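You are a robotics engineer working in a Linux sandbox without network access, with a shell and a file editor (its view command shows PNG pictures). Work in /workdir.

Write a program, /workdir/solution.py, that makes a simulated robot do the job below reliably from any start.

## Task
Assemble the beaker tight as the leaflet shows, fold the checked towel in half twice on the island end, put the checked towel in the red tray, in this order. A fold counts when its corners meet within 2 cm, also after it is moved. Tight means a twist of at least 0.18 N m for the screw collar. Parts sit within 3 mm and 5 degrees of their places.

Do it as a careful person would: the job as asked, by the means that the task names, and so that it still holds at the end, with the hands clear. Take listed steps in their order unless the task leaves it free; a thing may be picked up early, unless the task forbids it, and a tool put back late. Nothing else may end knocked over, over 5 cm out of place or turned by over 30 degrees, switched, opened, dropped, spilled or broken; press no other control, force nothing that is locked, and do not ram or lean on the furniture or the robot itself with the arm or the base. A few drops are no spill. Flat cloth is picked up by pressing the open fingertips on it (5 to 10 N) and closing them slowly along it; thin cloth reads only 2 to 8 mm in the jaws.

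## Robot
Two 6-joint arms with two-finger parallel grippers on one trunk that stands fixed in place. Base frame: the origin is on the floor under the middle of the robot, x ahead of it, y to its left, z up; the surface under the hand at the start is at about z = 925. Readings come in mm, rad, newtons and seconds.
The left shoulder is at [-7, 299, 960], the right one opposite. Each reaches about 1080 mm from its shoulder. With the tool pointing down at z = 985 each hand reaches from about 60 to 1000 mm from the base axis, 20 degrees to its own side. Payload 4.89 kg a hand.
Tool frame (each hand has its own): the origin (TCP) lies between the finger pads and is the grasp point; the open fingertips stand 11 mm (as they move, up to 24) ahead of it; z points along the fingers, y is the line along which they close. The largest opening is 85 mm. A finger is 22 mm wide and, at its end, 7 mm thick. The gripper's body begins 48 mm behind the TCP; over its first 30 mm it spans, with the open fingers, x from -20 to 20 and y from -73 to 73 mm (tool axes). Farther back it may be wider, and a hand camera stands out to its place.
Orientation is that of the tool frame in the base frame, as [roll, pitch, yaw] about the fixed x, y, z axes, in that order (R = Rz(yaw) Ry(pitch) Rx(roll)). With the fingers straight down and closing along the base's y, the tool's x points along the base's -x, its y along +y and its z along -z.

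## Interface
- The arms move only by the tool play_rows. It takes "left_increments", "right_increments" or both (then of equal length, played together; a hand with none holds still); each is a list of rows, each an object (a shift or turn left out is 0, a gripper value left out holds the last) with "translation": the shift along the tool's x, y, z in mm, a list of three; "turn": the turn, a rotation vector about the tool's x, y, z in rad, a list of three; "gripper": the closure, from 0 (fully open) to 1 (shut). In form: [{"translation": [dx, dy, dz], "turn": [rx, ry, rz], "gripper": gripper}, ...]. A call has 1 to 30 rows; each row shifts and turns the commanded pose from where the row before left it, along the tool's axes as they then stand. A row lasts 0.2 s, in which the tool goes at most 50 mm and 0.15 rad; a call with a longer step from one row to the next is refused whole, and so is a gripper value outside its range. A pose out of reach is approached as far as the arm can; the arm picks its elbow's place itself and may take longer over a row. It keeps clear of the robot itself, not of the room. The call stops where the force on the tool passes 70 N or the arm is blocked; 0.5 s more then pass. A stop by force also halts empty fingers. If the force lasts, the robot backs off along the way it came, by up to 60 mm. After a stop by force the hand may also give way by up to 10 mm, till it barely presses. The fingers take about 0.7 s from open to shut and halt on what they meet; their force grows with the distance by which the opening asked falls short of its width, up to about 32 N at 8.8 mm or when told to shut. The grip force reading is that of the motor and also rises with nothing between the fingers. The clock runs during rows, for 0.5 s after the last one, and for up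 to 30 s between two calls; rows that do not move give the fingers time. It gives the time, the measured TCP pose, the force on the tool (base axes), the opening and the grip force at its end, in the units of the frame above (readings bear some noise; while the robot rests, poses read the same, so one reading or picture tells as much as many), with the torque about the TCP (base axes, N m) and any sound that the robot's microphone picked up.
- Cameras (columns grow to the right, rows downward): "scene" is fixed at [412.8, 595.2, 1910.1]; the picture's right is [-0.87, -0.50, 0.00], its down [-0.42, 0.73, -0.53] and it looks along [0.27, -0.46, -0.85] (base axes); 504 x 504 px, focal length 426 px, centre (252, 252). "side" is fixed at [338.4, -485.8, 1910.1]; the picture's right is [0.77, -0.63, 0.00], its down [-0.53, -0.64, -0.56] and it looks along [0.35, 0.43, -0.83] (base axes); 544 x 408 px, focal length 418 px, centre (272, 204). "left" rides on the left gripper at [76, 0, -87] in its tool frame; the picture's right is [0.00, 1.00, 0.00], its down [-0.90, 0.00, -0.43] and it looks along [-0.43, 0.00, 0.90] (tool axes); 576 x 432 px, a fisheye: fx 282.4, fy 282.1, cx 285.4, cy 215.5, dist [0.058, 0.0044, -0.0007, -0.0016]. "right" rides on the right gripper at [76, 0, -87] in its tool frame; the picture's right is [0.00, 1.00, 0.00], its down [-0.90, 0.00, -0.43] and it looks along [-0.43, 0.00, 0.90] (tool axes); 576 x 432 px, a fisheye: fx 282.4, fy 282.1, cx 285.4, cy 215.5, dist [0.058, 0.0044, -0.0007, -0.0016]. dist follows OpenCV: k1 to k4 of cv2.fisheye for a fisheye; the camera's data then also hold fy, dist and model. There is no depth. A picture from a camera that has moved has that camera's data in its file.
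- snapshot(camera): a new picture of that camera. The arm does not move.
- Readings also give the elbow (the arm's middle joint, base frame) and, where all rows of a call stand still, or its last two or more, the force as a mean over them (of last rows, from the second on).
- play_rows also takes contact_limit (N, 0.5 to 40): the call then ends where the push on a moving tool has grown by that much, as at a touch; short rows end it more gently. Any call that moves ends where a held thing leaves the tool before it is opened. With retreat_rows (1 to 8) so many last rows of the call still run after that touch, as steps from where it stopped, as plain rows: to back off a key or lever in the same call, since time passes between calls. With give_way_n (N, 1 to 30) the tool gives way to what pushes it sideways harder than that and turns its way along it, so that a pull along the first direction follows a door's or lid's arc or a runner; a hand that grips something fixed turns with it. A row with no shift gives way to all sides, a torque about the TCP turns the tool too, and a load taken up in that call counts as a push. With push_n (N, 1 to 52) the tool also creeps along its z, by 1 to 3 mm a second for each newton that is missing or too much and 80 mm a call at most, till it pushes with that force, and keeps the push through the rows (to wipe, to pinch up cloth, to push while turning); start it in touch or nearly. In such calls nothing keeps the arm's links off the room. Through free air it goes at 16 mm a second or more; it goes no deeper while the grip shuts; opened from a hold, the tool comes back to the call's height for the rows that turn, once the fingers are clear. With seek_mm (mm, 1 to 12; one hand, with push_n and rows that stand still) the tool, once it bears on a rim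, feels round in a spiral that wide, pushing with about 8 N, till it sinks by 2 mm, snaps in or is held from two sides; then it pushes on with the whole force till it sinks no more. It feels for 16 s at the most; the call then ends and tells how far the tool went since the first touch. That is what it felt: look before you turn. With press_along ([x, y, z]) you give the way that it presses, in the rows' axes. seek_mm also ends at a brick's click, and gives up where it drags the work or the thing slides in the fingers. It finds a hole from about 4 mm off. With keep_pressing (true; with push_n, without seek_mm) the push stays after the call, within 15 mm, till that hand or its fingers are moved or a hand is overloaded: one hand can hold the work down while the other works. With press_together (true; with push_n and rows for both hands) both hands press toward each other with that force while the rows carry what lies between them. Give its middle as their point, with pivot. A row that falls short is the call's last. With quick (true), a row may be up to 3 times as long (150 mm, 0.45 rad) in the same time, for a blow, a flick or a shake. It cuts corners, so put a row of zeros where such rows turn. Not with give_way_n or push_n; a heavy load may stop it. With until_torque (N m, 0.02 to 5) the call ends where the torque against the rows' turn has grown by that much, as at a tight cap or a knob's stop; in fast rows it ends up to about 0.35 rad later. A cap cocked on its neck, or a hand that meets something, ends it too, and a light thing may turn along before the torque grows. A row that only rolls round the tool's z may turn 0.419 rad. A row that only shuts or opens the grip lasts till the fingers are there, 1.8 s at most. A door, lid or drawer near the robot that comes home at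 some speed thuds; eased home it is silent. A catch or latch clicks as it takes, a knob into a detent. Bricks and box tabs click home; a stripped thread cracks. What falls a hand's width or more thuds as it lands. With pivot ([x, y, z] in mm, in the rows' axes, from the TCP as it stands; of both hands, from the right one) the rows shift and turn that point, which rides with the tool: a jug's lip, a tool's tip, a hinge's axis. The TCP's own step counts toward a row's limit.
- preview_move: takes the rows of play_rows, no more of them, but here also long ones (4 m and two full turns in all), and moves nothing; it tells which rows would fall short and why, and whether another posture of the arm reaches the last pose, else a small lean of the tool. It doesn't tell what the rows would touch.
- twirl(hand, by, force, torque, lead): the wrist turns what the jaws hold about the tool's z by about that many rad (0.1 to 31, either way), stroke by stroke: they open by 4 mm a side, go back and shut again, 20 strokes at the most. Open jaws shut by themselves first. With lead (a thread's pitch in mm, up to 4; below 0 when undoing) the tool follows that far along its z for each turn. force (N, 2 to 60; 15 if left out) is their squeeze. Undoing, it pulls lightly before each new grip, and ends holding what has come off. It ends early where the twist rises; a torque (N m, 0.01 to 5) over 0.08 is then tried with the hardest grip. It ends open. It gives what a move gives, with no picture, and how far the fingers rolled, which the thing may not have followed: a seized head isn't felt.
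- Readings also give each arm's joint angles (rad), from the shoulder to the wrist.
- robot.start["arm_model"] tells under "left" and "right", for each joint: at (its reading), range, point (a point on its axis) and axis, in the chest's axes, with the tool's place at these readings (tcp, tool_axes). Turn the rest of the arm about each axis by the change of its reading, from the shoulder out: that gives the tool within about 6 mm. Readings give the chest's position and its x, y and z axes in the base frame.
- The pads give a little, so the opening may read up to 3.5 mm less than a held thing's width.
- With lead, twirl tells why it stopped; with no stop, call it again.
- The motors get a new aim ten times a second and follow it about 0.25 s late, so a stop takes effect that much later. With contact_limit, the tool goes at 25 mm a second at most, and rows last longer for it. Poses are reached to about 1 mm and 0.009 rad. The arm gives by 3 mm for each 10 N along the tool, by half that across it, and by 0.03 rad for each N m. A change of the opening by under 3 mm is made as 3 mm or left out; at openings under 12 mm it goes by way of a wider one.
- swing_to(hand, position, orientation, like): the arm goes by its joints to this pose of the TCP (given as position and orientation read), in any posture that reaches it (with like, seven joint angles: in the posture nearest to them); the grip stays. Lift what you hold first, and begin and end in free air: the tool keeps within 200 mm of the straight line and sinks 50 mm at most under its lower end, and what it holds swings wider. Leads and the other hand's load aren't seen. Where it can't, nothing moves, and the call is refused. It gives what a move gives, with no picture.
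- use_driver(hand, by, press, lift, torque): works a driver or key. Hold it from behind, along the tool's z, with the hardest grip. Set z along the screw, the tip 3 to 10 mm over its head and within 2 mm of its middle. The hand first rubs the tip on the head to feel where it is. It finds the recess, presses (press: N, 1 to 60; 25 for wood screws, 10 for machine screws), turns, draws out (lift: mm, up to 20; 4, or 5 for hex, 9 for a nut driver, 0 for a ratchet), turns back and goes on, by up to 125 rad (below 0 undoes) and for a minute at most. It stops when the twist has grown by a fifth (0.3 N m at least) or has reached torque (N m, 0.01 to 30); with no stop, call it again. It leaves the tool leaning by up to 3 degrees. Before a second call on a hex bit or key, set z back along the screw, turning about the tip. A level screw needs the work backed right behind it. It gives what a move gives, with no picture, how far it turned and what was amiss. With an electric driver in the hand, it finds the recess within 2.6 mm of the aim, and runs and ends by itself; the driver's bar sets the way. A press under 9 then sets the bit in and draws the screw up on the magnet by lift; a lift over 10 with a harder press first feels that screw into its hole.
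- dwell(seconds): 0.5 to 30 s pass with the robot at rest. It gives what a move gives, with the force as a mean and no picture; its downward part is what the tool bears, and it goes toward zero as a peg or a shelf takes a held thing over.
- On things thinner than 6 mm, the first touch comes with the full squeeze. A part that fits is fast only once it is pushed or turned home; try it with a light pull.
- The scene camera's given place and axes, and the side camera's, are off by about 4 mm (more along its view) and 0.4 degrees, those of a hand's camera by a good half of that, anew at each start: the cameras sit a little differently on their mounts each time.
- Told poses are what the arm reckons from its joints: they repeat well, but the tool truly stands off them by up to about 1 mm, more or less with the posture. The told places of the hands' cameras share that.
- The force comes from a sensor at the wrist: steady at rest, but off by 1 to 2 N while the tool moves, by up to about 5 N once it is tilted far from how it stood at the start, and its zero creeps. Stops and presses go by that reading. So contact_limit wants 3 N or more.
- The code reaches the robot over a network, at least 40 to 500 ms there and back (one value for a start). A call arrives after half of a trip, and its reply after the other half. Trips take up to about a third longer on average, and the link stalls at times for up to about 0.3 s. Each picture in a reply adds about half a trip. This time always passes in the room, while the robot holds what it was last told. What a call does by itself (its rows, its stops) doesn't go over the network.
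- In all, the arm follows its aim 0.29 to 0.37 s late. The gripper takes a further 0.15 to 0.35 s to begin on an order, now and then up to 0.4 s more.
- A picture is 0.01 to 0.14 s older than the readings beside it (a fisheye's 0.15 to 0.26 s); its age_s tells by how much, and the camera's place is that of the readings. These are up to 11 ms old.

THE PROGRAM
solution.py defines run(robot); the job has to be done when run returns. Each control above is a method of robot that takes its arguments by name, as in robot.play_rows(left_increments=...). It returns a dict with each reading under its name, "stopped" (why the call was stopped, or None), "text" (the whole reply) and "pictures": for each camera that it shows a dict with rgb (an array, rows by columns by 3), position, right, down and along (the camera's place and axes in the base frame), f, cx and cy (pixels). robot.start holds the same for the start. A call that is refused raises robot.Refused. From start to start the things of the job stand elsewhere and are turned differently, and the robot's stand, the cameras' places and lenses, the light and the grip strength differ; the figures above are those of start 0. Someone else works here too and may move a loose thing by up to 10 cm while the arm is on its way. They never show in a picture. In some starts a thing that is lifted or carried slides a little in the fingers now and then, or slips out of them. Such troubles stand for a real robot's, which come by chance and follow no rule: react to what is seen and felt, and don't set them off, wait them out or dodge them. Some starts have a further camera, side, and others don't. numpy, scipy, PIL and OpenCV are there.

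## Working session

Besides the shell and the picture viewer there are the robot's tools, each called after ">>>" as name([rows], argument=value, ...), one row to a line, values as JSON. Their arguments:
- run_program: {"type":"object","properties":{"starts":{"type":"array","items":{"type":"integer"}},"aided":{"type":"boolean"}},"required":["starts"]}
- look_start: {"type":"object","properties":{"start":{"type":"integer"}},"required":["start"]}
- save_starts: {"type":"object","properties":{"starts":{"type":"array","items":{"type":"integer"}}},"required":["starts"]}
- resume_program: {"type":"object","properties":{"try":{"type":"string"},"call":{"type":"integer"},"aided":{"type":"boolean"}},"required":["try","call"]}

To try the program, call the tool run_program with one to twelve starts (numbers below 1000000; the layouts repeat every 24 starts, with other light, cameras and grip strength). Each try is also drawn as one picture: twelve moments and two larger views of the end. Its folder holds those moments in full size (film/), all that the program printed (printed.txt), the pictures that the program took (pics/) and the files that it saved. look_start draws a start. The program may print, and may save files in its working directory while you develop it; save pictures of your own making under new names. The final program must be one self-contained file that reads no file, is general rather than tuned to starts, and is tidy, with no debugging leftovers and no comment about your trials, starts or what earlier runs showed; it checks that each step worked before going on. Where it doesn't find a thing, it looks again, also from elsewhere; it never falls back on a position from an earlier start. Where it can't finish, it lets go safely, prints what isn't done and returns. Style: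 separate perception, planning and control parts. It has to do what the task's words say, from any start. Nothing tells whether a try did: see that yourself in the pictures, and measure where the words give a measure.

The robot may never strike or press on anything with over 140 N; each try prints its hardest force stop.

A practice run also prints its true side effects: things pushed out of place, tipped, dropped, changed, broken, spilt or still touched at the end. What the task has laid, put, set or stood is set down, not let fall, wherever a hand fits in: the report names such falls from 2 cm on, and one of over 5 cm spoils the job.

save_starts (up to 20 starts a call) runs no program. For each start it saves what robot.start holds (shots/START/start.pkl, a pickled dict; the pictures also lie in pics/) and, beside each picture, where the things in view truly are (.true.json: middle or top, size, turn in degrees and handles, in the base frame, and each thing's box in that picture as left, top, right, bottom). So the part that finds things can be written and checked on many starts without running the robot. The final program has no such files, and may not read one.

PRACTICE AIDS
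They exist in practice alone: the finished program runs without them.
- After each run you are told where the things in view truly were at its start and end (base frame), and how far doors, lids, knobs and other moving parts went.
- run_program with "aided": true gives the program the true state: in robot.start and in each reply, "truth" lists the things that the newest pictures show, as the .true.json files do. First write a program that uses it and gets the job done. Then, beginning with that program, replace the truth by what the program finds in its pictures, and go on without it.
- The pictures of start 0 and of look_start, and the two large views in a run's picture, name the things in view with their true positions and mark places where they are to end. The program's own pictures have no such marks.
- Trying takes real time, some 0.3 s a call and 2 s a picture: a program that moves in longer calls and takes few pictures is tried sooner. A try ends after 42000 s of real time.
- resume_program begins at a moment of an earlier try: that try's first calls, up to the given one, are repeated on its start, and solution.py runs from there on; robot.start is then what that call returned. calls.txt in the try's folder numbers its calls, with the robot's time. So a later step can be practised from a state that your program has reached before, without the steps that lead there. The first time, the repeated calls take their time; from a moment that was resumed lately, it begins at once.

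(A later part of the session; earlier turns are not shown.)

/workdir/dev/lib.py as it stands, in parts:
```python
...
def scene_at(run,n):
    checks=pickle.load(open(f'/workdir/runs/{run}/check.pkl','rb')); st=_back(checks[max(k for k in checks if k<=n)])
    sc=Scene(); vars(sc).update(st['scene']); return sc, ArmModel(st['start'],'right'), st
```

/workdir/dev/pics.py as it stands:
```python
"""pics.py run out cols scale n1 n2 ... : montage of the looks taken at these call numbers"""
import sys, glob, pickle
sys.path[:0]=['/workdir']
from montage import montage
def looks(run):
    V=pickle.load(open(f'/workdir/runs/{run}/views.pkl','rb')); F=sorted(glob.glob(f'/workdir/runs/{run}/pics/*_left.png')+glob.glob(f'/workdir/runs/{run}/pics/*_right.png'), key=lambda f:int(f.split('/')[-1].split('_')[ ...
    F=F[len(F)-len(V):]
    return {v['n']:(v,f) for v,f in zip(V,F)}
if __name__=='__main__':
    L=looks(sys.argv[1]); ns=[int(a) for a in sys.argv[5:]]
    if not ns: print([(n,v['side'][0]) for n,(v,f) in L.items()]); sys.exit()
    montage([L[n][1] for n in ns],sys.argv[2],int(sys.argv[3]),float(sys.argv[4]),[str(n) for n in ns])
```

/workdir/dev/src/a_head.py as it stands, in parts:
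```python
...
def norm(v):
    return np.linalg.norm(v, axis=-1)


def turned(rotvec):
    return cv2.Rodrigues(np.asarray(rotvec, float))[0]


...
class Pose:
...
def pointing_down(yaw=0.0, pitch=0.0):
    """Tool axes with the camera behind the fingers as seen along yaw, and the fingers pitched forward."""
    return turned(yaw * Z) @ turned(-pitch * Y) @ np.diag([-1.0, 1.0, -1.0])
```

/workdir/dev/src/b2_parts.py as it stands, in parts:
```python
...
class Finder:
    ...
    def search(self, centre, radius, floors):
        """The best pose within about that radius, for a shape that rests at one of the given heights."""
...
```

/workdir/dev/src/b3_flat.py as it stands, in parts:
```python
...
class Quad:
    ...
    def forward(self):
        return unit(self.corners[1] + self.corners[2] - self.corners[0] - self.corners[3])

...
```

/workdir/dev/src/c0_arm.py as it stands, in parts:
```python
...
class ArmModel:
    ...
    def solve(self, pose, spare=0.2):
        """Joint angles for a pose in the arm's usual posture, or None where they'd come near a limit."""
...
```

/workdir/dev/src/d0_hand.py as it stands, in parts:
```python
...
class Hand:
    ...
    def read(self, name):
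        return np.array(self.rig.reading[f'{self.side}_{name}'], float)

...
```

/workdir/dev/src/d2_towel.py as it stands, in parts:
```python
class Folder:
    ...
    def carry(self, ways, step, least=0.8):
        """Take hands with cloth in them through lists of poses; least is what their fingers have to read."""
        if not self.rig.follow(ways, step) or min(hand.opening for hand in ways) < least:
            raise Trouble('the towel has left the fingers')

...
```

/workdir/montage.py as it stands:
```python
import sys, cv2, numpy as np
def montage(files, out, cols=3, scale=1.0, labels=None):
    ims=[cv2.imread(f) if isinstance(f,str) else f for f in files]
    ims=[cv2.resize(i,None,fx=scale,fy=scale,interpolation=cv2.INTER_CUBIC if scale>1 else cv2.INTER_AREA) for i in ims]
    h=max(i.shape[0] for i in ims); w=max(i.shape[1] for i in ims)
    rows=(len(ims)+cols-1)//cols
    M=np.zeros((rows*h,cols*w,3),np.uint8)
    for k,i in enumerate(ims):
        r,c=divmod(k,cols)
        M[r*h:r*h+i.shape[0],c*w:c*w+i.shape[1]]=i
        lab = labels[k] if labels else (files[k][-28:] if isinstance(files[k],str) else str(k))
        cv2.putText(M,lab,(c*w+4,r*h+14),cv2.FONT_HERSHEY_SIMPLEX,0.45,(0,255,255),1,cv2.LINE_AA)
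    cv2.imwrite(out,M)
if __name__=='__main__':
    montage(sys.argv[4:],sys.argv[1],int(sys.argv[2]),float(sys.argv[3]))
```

```bash
cd /workdir && grep -v "^ *File\|^    \|Traceback" runs/055_start9/log.txt | cut -c1-200 | head -40; ls runs/055_start4/pics | sed -n 1,40p | tr '\n' ' '; ls runs/055_start9/pics | sed -n 1,40p | tr '\n' ' '; cat dev/m.py
```

```text
  17   27.1   search handle ring [ 794.2 -335.9  964.3] tilt 52 0.77 err [ 0.7 -1.1 -1.2] truetilt 52
  17   27.1   search cup [ 602.9 -184.7 1042.7] tilt 0 0.65 err [-0.1 -0.7 -0.8] truetilt 0
  17   27.1   search screw collar [ 595.6 -299.7  958. ] tilt 0 0.79 err [-0.4 -0.7 -0.7] truetilt 0
  17   27.1   search post [ 784.2 -279.   987.9] tilt 0 0.89 
  17   27.1   search spout [ 603.1 -383.8  976.2] tilt 0 0.90 err [ 0.1 -0.8 -0.8] truetilt 0
  17   27.1   search cover [ 806.9 -214.3  979. ] tilt 0 0.85 err [-0.1 -0.3 -2. ] truetilt 0
  17   27.1 == CHECK survey 
  24   49.5   follow cup [ 603.1 -184.5 1043. ] tilt 0 0.68 err [ 0.1 -0.5 -0.5] truetilt 0
  29   58.2   support cup 0.64 err [ 0.  -0.4 -0.1] truetilt 0
  37   70.0   held cup 0.48 moved [-0.   0.2  0.2] [-0.   0.2  0. ] err [-0.2 -0.5 -0.8] truetilt 0
  37   70.0 take cup opening 54.80 lean 0.19
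  38   70.0   !! stopped in row 8 (right hand): the held thing left the tool; the commanded pose is now the
  38   72.8 TROUBLE in stand_cup_aside a move was stopped: stopped in row 8 (right hand): the held thing left the tool; the commanded pose is now the measured one
  40   73.9   held cup 0.05 moved [-0.   0.   4.2] [-0.  0. -0.] err [-17.7  -7.   31. ] truetilt 10
  40   73.9 TROUBLE in stand_cup_aside the cup has left the fingers
  46   84.5   follow cup [ 503.  -295.2 1032.1] tilt 0 0.03 err [   5.     0.8 -104.4] truetilt 9
  46   84.5   search cup [ 504.6 -298.4 1045.1] tilt 0 0.02 err [  6.6  -2.4 -91.4] truetilt 9
  55   99.9   search cup [ 507.1 -280.  1033.4] tilt 0 0.06 err [  33.1  -15.  -149.1] truetilt 9
  64  115.7   search cup [ 683.5 -249.4 1049.3] tilt 0 0.08 err [  27.5  -10.4 -134.2] truetilt 9
  68  122.5   !! stopped in row 13 (right hand): the held thing left the tool; the commanded pose is now th heard: thud
  68  125.9 TROUBLE in stand_cup_aside a move was stopped: stopped in row 13 (right hand): the held thing left the tool; the commanded pose is now the measured one
  69  125.9   !!  heard: thud, thud, thud
  74  136.1   follow cup [ 487.5 -312.2 1032. ] tilt 0 0.00 err [ 1041.5 -1244.2   950.5] truetilt 90
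  74  136.1   search cup None 0.00 
  83  151.6   search cup None 0.00 
  92  167.0   search cup None 0.00 
 101  183.2   search cup None 0.00 
 111  201.7   search cup None 0.00 
 121  221.7   search cup [ 197.2 -308.9 1035.7] tilt 0 0.14 err [  751.2 -1240.9   954.2] truetilt 90
 131  240.1   search cup None 0.00 
 141  258.6   search cup None 0.00 
 141  258.6 TROUBLE in stand_cup_aside the cup is not to be found
 148  273.9   follow cup [ 487.5 -312.2 1032. ] tilt 0 0.00 err [ 1041.5 -1244.2   950.5] truetilt 90
 148  273.9   search cup None 0.00 
 157  289.3   search cup None 0.00 
 166  304.8   search cup None 0.00 
 175  321.0   search cup None 0.00 
 185  339.5   search cup None 0.00 
 195  359.4   search cup [ 197.5 -309.  1035.1] tilt 0 0.14 err [  751.5 -1241.    953.6] truetilt 90
 205  377.8   search cup None 0.00 
000_left.json 000_left.png 000_right.json 000_right.png 000_scene.json 000_scene.png 000_side.json 000_side.png 005_left.json 005_left.png 010_right.json 010_right.png 014_right.json 014_right.png 018_right.json 018_right.png 022_right.json 022_right.png 026_right.json 026_right.png 031_right.json 031_right.png 038_right.json 038_right.png 048_right.json 048_right.png 052_right.json 052_right.png 063_right.json 063_right.png 068_right.json 068_right.png 074_right.json 074_right.png 084_right.json 084_right.png 088_right.json 088_right.png 091_right.json 091_right.png 000_left.json 000_left.png 000_right.json 000_right.png 000_scene.json 000_scene.png 000_side.json 000_side.png 005_left.json 005_left.png 010_right.json 010_right.png 014_right.json 014_right.png 018_right.json 018_right.png 022_right.json 022_right.png 026_right.json 026_right.png 031_right.json 031_right.png 037_right.json 037_right.png 047_right.json 047_right.png 051_right.json 051_right.png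 055_right.json 055_right.png 059_right.json 059_right.png 063_right.json 063_right.png 067_right.json 067_right.png 070_right.json 070_right.png 074_right.json 074_right.png """m.py run[:i,j,..] ... : montage of looks (by index) into v/a.png; options c=cols s=scale"""
import sys, glob; sys.path[:0]=['/workdir','/workdir/dev']
from pics import looks; from montage import montage
F=[];N=[];c=3;s=1.0
for a in sys.argv[1:]:
    if a[:2]=='c=': c=int(a[2:]); continue
    if a[:2]=='s=': s=float(a[2:]); continue
    r,_,ix=a.partition(':'); r=glob.glob(f'/workdir/runs/{r}*')[0].split('/')[-1]
    L=looks(r); ns=sorted(L); ns=[ns[int(i)] for i in ix.split(',')] if ix else ns
    F+=[L[n][1] for n in ns]; N+=[f'{r[:3]}:{n}' for n in ns]
montage(F,'/workdir/v/a.png',c,s,N)
```

```bash
cd /workdir && python dev/m.py 055_start9:9,10,11,12 055_start4:10,11,12,13,14 c=3 s=0.9 && sed -n 36,42p runs/055_start9/calls.txt | cut -c1-250; sed -n 74,89p runs/055_start4/calls.txt | cut -c1-200
```

```text
36 70.0 s play_rows
37 70.2 s snapshot
38 72.8 s play_rows
39 73.9 s play_rows
40 74.1 s snapshot
41 77.5 s play_rows
42 78.5 s play_rows
74 147.2 s play_rows
75 149.0 s play_rows
76 150.2 s play_rows
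77 150.6 s snapshot
78 153.0 s play_rows
79 154.6 s play_rows
80 156.0 s play_rows
81 157.5 s play_rows
82 160.3 s play_rows
83 162.6 s play_rows
84 164.8 s play_rows
85 166.4 s play_rows
86 167.7 s play_rows
87 168.1 s snapshot
88 176.1 s play_rows
89 177.5 s play_rows
```

View /workdir/v/a.png

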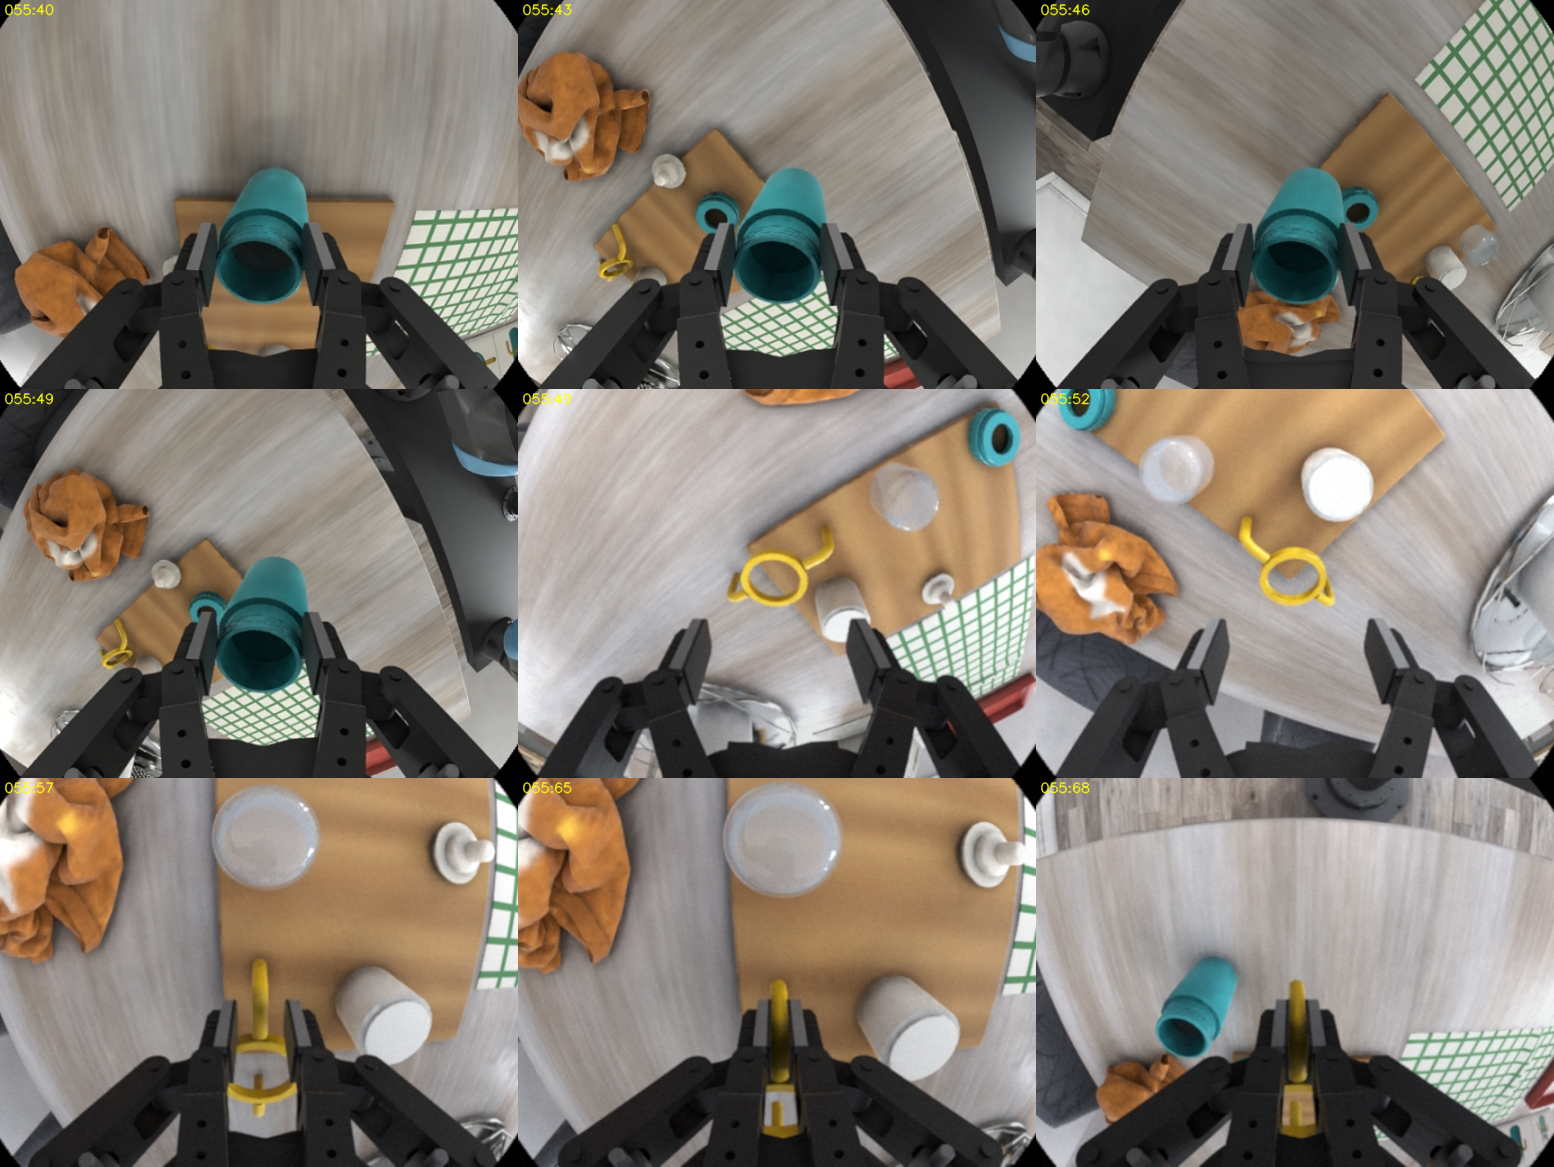

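```bash
cd /workdir && python dev/m.py 055_start4:15,16,17,18 055_start9:7,8 c=3 s=0.9; cat dev/lib.py | head -80; cat dev/t15.py
```

```text
import pickle,time,sys,glob
sys.path[:0]=['/workdir']
from montage import montage
for f in sorted(glob.glob('/workdir/dev/src/[abc]*.py')): exec(compile(open(f).read(),f,'exec'))
np.set_printoptions(precision=2,suppress=True,linewidth=170)
I=Pose(np.zeros(3))
STARTS=(0,1,2,3,4,5,6,7,8,9,10,12)
def data(s): return pickle.load(open(f'/workdir/runs/017_start{s}/data.pkl','rb'))
def bgr(v,k=1): 
    im=np.clip(v.rgb[:,:,::-1]-4,0,255).astype(np.uint8)
    return cv2.resize(im,None,fx=k,fy=k,interpolation=cv2.INTER_CUBIC) if k!=1 else im
def overlay(v,shape,pose,half=55,k=3,col=(0,0,255)):
    im=bgr(v,k); e=outline(v,shape,pose)
    for u in e.uv: cv2.circle(im,tuple(np.int32((u+.5)*k)),1,col,-1)
    c=np.int32(v.project(pose(shape.middle))*k); h=half*k
    im=cv2.copyMakeBorder(im,h,h,h,h,0); c=np.clip(c,0,[576*k,432*k])
    return im[c[1]:c[1]+2*h,c[0]:c[0]+2*h]
def views_of(D,side='right'):
    d=[d for d in D if d['side']==side and d['tag']=='start'][0]
    v=View(d['pic'],Pose(d['p'],d['R']),d['width']); mount,_=calibrate(v)
    d=[d for d in D if d['side']==side and d['tag'] in('over','towel')][0]
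    cast=v.cast
    return [(d['tag'],View(d['pic'],Pose(d['p'],d['R']),d['width'],mount,cast)) for d in D if d['side']==side]
NAMES={'cup':'beaker cup','handle ring':'handle ring','spout':'spout','screw collar':'screw collar','cover':'spout cover'}
import json
from PIL import Image
sys.path[:0]=['/workdir/dev']
from pics import looks
def run_views(run):
    for n,(v,f) in looks(run).items():
        if v['mount'] is None: continue
        pic=json.load(open(f[:-4]+'.json')); 
        def make(v=v,f=f,pic=pic):
            pic['rgb']=np.array(Image.open(f).convert('RGB'))
            return View(pic,Pose(*v['tool']),v['opening'],Pose(*v['mount']),v['cast'])
        yield n,v,make
EDGES=[275,325,275,375,325,325,275,375,375,275,325,325,275,325]
_src=open('/workdir/dev/debug.py').read()
exec(_src[_src.index('_SHAPES ='):_src.index('def CHECK')])
def scene_at(run,n):
    checks=pickle.load(open(f'/workdir/runs/{run}/check.pkl','rb')); st=_back(checks[max(k for k in checks if k<=n)])
    sc=Scene(); vars(sc).update(st['scene']); return sc, ArmModel(st['start'],'right'), st
exec(open('/workdir/dev/lib.py').read())
import re
SH={s.name:s for s in (CUP,SPOUT,COLLAR,COVER)}
cases=[]
for run in sorted(glob.glob('/workdir/runs/020_*')+glob.glob('/workdir/runs/054_*')):
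    held={int(l[:4]):re.search(r'held (.*?) \d',l).group(1) for l in open(run+'/log.txt') if '  held ' in l and 'moved' in l}
    run=run.split('/')[-1]; k=0
    for n,v,make in run_views(run):
        if held.get(n) in SH:
            t=v['truth'].get(NAMES[held[n]]); k+=1
            if t and t['tilt']<=2 and k<14 and norm(np.array(t['centre'])-v['tool'][0])<70: cases.append((run,n,SH[held[n]],np.array(t['centre'],float),make))
def fit(f,pose,tool,spread,slide,swing=0):
    y=tool.R[:,1]; down=unit(-Z+y*y[2]); frame=Pose(pose(f.shape.middle),np.c_[np.cross(y,down),y,down])
    offset=frame.inverse()@pose
    c,s=align(lambda at:[(*sight,edges_in(sight[0],f.shape,at@offset)) for sight in f.sights],frame.shifted(slide*down),spread,(3,2,1.5,1,1))
    return c@offset,s
res={}
for run,n,shape,c,make in cases:
    v=make(); f=Finder(shape,[v]); true=Pose(c-shape.middle)
    for name,sp in (('tight',[.05,.3,4,1e-4,1e-4,1e-4]),('mid',[.15,.5,4,1e-4,1e-4,1e-4]),('swing',[.05,.3,4,1e-4,.02,1e-4])):
      for slid in (0,6):
        fits=[fit(f,true.shifted(slid*Z),v.tool,sp,s) for s in (0,4,8,12)]
        p,s=max(fits,key=lambda x:x[1])
        res.setdefault((shape.name,name,slid),[]).append([*(p(shape.middle)-c),s,np.degrees(angle_between(p.axis,Z))])
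for k,r in sorted(res.items()):
    r=np.array(r); print(k,len(r),'z mean %.1f sd %.1f max %.1f  xy max %.1f  sup min %.2f med %.2f tilt max %.1f'%(r[:,2].mean(),r[:,2].std(),abs(r[:,2]).max(),norm(r[:,:2]).max(),r[:,3].min(),np.median(r[:,3]),r[:,4].max()))
```

View /workdir/v/a.png

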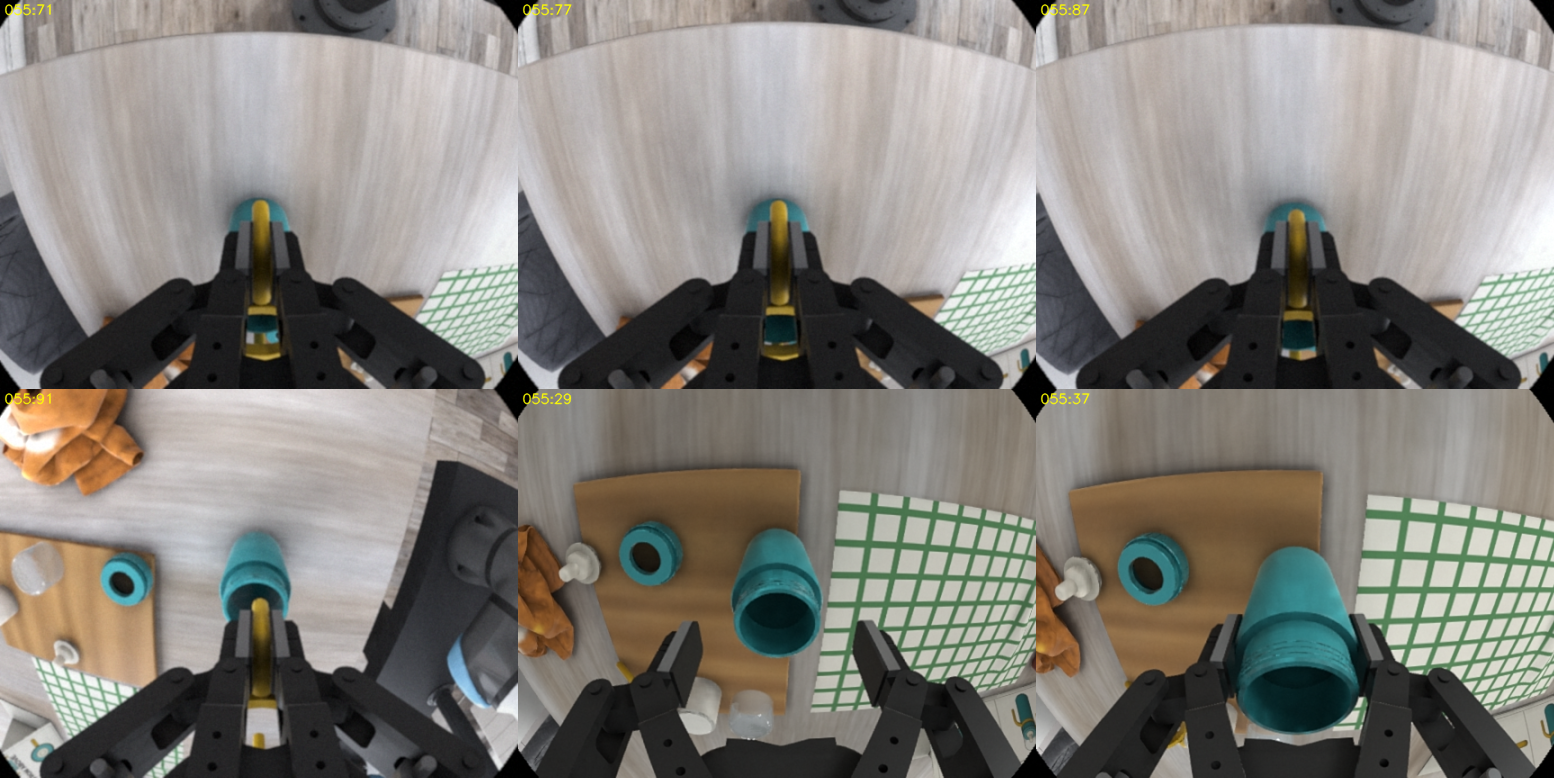

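```bash
cd /workdir && for r in runs/020_* runs/038_* runs/053_* runs/054_* runs/055_*; do echo "$r: $(grep -h '  held ' $r/log.txt | grep moved | python -c "
import sys,re
import numpy as np
o=[]
for l in sys.stdin:
    m=re.search(r'held (.*?) (\d\.\d+) moved \[(.*?)\] \[(.*?)\]',l)
    if not m: continue
    a=np.array(m.group(3).split(),float); b=np.array(m.group(4).split(),float)
    if np.linalg.norm(a)>2.8 or np.linalg.norm(b)>2.5: o.append(f'{l[:4].strip()}:{m.group(1)[-5:]} {np.linalg.norm(a):.0f}mm/{np.linalg.norm(b):.0f}d')
print('; '.join(o))
") | $(grep -h '!!' $r/log.txt | grep 'left the tool\|thud' | cut -c1-11 | tr -s ' ' | tr '\n' ';')"; done | cut -c1-330; cat dev/x5.py; cat dev/xb.py; cat build.sh
```

```text
runs/020_start1: 271:cover 1mm/4d | 
runs/020_start12: 69: ring 2mm/3d; 234:cover 3mm/4d; 242:cover 1mm/5d | 
runs/020_start2: 246:cover 2mm/3d; 251:cover 1mm/3d; 254:cover 1mm/3d | 
runs/020_start7: 256:cover 4mm/5d; 258:cover 1mm/3d; 264:cover 1mm/3d; 273:cover 1mm/6d | 
runs/038_start11:  |  38 68.6; 100 172.3;
runs/038_start13:  | 
runs/038_start2:  | 
runs/038_start3:  | 
runs/038_start5:  | 
runs/038_start9: 40:cup 4mm/0d | 
runs/053_start11:  |  108 214.7;
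runs/053_start13:  | 
runs/054_start10: 97: ring 2mm/3d |  374 556.1;
runs/054_start11: 153:spout 4mm/0d | 
runs/054_start13:  |  370 653.5;
runs/054_start3:  |  181 364.5;
runs/054_start4:  |  373 733.5; 385 757.7;
runs/054_start5:  | 
runs/054_start6:  | 
runs/054_start8:  | 
runs/055_start10: 98: ring 3mm/3d | 
runs/055_start11: 39:cup 4mm/1d | 
runs/055_start3: 275:cover 1mm/3d; 283:cover 1mm/6d | 
runs/055_start4:  |  273 574.5;
runs/055_start5: 260:cover 4mm/3d | 
runs/055_start9: 40:cup 4mm/0d |  38 70.0; 68 122.5; 69 125.9;

def run(robot):
    """free-form towel trials; pops 'folder call code' from dev/queue.txt"""
    import fcntl
    with open('/workdir/dev/queue.txt', 'r+') as f:
        lines = f.read().splitlines(); line = lines[0]
        f.seek(0); f.truncate(); f.write('\n'.join(lines[1:]) + '\n')
    folder, n, code = line.split(None, 2)
    rig, scene = RESUME(robot, folder, n)
    DEBUG(line)
    G = globals(); G.update(rig=rig, scene=scene, job=Folder(rig, scene))
    exec(open('/workdir/dev/lab.py').read(), G)
    exec(code, G)

def run(robot):
    """beaker only"""
    rig, scene = Rig(robot), Scene()
    rig.calibrate()
    Assembler(rig.right, scene).assemble()
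#!/bin/sh
# build.sh [final|extra.py]
cd /workdir
if [ "$1" = final ]; then cat dev/src/[a-e]*.py > solution.py; else cat dev/src/[a-e]*.py $1 dev/debug.py > solution.py; fi
python -m py_compile solution.py && rm -rf __pycache__
```

```bash
cd /workdir && cat dev/ed.py; cat dev/t14.py; cat dev/sum.py; head -30 dev/lab.py; cp -r dev/src dev/src_055
```

```text
import os; os.chdir('/workdir')
def sub(name, old, new, count=1):
    path = name if '/' in name else [f'dev/src/{f}' for f in sorted(os.listdir('dev/src')) if f.startswith(name)][0]
    s = open(path).read()
    assert old in s, (path, old)
    open(path, 'w').write(s.replace(old, new, count))
def between(name, first, after, new):
    """replace from the text first up to (not including) the text after (None: the end)"""
    path = name if '/' in name else [f'dev/src/{f}' for f in sorted(os.listdir('dev/src')) if f.startswith(name)][0]
    s = open(path).read()
    a = s.index(first); b = len(s) if after is None else s.index(after, a + 1)
    open(path, 'w').write(s[:a] + new + s[b:])
exec(open('/workdir/dev/lib.py').read())
for run in sorted(glob.glob('/workdir/runs/054_*')+glob.glob('/workdir/runs/020_*')):
    run=run.split('/')[-1]; sc,arm,_=scene_at(run,20); sc.poses.pop(CUP,None); pose=sc.poses[RING]
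    g=choose_grip(RING,pose,grips_for(RING),sc,arm); print(run,pose.p,g and (g.width,g.opening,round(g.cost,2),np.degrees(angle_between((pose@g.tool).axis,-Z)).round(), round(clearance(pose@g.tool,g.opening,sc.obstacles(RING)),1)))
"""sum.py NNN : short summary of full runs"""
import sys, glob, re
for d in sorted(glob.glob(f'/workdir/runs/{sys.argv[1]}_start*'), key=lambda d: int(d.split('start')[1])):
    L = open(d + '/log.txt').read().splitlines(); out = []
    for l in L:
        n = l[:4].strip(); t = l[12:].strip()
        if 'TROUBLE' in l or 'CRASH' in l or 'Error' in l: out.append(f'[{n} {t[:90]}]')
        elif t.startswith('!!') and 'heard' not in t and 'push on' not in t and 'torque' not in t and 'touch' not in t: out.append(f'({n} {t[3:75]})')
        elif t.startswith('survey folds'): out.append('f' + t.split()[2])
        elif t.startswith('true') and 'max' in t: m = re.search(r'd03 (\d+) d12 (\d+) max (\d+) top (\d+)', t); out.append('/'.join(m.groups()[1:]))
        elif t.startswith('pinch'): out.append('p' + ','.join(re.findall(r'(?:left|right) ([\d.]+)', t)))
        elif t.startswith('faces'): out.append('F' + t.split()[1])
        elif t.startswith('end;'): out.append(t)
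    print(d.split('/')[-1], *out)
hand = rig.left
def corners(): return np.array(_T['checked towel']['own_corners'])
def state(tag, look=True):
    if look: hand.look()
    C = corners(); t = _T['checked towel']
    msg = f"{tag}: gap {norm(C[:, None] - C).max():.0f} rel {(C[:3] - C[3]).astype(int).tolist()} z3 {C[3, 2] - TABLE:.0f} top {t['top_z'] - TABLE:.0f} open {t['lies_open']} w {hand.opening:.1f}"
    DEBUG(msg); return msg
def tips():
    return [round(float(hand.pose(np.array([0, s * hand.opening / 2, tip_ahead(hand.opening)]))[2] - TABLE), 1) for s in (-1, 1)]
def felt(tag): DEBUG(tag, 'w', hand.opening, 'tips', tips(), 'F', hand.read('ft_force'), 'M', hand.read('moment') * 1000)
def frame():
    """the corner stack, and the ways along the long and the short edge"""
    towel = find_towel([hand.look()]); DEBUG(towel)
    fw, lf, C = towel.forward, towel.leftward, corners()
    c = at_height(C.mean(0), TABLE); c += fw * ((C - c) @ fw).max() + lf * ((C - c) @ lf).max()
    return c, -lf, -fw
def take(point, inward, side, w, push=10, lean=0.0, layers=4, step=5.0):
    hand.set_opening(w)
    job.go(hand, tips_at(point, 60, inward, side, lean))
    hand.move(tips_at(point, 25, inward, side, lean), step=10)
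    hand.trim(tips_at(point, 22, inward, side, lean))
    hand.move(tips_at(point, 4 + layers - tip_ahead(0) + tip_ahead(w), inward, side, lean), step=8)
    hand.play([STILL] * 6, push_n=push); felt('pressed'); hand.look()
    shares = np.linspace(closure(w), 1, int(w / step) + 1)[1:]
    hand.play([{'gripper': s} for s in shares] + [STILL] * 2, push_n=push); felt('closed')
    hand.set_opening(0)
def spread(w, push=6, step=5.0):
    hand.play([STILL] * 6, push_n=push); felt('down')
    shares = np.linspace(closure(hand.opening), closure(w), int(w / step) + 1)[1:]
    hand.play([{'gripper': s} for s in shares] + [STILL] * 2, push_n=push); felt('spread')
```

```bash
cd /workdir && cat > dev/t16.py <<'E'
exec(open('/workdir/dev/lib.py').read())
sc,arm,st=scene_at('055_start4',20)
print(st['start']['arm_model']['right'].keys()); print(arm.points, arm.axes, arm.low, arm.high)
for yaw in (0,1.57,3.14,-1.57):
  for pitch in (0,0.8,1.1):
    p=Pose(np.array([560,-400,950.]),pointing_down(yaw,pitch)); j=arm.solve(p)
    if j is None: 
        p=Pose(p.p,p.R@turned(np.pi*Z)); j=arm.solve(p)
    print(yaw,pitch,None if j is None else (j.round(2), (arm.forward(j)[1][2:]-[0,0,925]).round().tolist()))
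E
python dev/t16.py
```

```text
dict_keys(['at', 'range', 'point', 'axis', 'slides', 'tcp', 'tool_axes'])
[[  60.1 -420.   960. ]
 [  71.7 -282.5  960. ]
 [ -15.1 -406.7 1378.1]
 [ 350.4 -437.4 1516.4]
 [ 361.1 -310.8 1516.4]
 [ 460.7 -319.3 1416.3]] [[ 0.    0.    1.  ]
 [ 0.08  1.    0.  ]
 [ 0.08  1.    0.  ]
 [-0.08 -1.    0.  ]
 [-1.    0.08  0.  ]
 [-0.   -0.   -1.  ]] [-2.97 -1.66  0.03 -1.15 -2.97 -3.05] [2.97 1.95 2.86 4.76 2.97 3.05]
0 0 (array([-0.23,  0.09,  1.99,  2.08,  1.57, -0.23]), [[100.0, -422.0, 458.0], [434.0, -501.0, 267.0], [463.0, -377.0, 267.0], [560.0, -400.0, 167.0]])
0 0.8 (array([-0.36,  0.05,  2.54,  3.36,  1.31, -0.26]), [[84.0, -421.0, 459.0], [274.0, -493.0, 124.0], [319.0, -375.0, 124.0], [458.0, -400.0, 124.0]])
0 1.1 (array([-0.42,  0.34,  2.65,  4.05,  1.2 , -0.2 ]), [[194.0, -472.0, 435.0], [248.0, -496.0, 48.0], [300.0, -380.0, 48.0], [433.0, -400.0, 90.0]])
1.57 0 (array([-0.23,  0.09,  1.99,  2.08,  1.57, -1.8 ]), [[100.0, -422.0, 458.0], [433.0, -501.0, 267.0], [463.0, -377.0, 267.0], [560.0, -400.0, 167.0]])
1.57 0.8 (array([-0.56,  0.2 ,  1.93,  1.64,  0.92, -2.3 ]), [[137.0, -460.0, 451.0], [418.0, -635.0, 242.0], [485.0, -527.0, 242.0], [560.0, -502.0, 124.0]])
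1.57 1.1 (array([-0.63,  0.32,  1.87,  1.34,  0.76, -2.58]), [[173.0, -493.0, 438.0], [432.0, -680.0, 210.0], [507.0, -577.0, 210.0], [560.0, -527.0, 90.0]])
3.14 0 (array([-0.23,  0.09,  1.99,  2.08,  1.57, -0.23]), [[100.0, -422.0, 458.0], [434.0, -501.0, 267.0], [463.0, -377.0, 267.0], [560.0, -400.0, 167.0]])
3.14 0.8 (array([-0.17,  0.55,  1.37,  1.12,  1.69, -0.12]), [[280.0, -451.0, 398.0], [643.0, -513.0, 265.0], [665.0, -388.0, 265.0], [662.0, -400.0, 124.0]])
3.14 1.1 (array([-0.16,  0.74,  1.16,  0.8 ,  1.71, -0.07]), [[344.0, -459.0, 349.0], [710.0, -518.0, 224.0], [731.0, -393.0, 224.0], [687.0, -400.0, 89.0]])
-1.57 0 (array([-0.23,  0.09,  1.99,  2.08,  1.57,  1.34]), [[100.0, -422.0, 458.0], [434.0, -501.0, 267.0], [463.0, -377.0, 267.0], [560.0, -400.0, 167.0]])
-1.57 0.8 (array([0.12, 0.26, 1.97, 2.11, 2.36, 1.74]), [[168.0, -400.0, 446.0], [476.0, -364.0, 206.0], [461.0, -238.0, 206.0], [560.0, -298.0, 124.0]])
-1.57 1.1 (array([0.2 , 0.36, 1.94, 1.94, 2.63, 1.98]), [[207.0, -384.0, 432.0], [493.0, -327.0, 171.0], [468.0, -202.0, 171.0], [560.0, -273.0, 90.0]])
```

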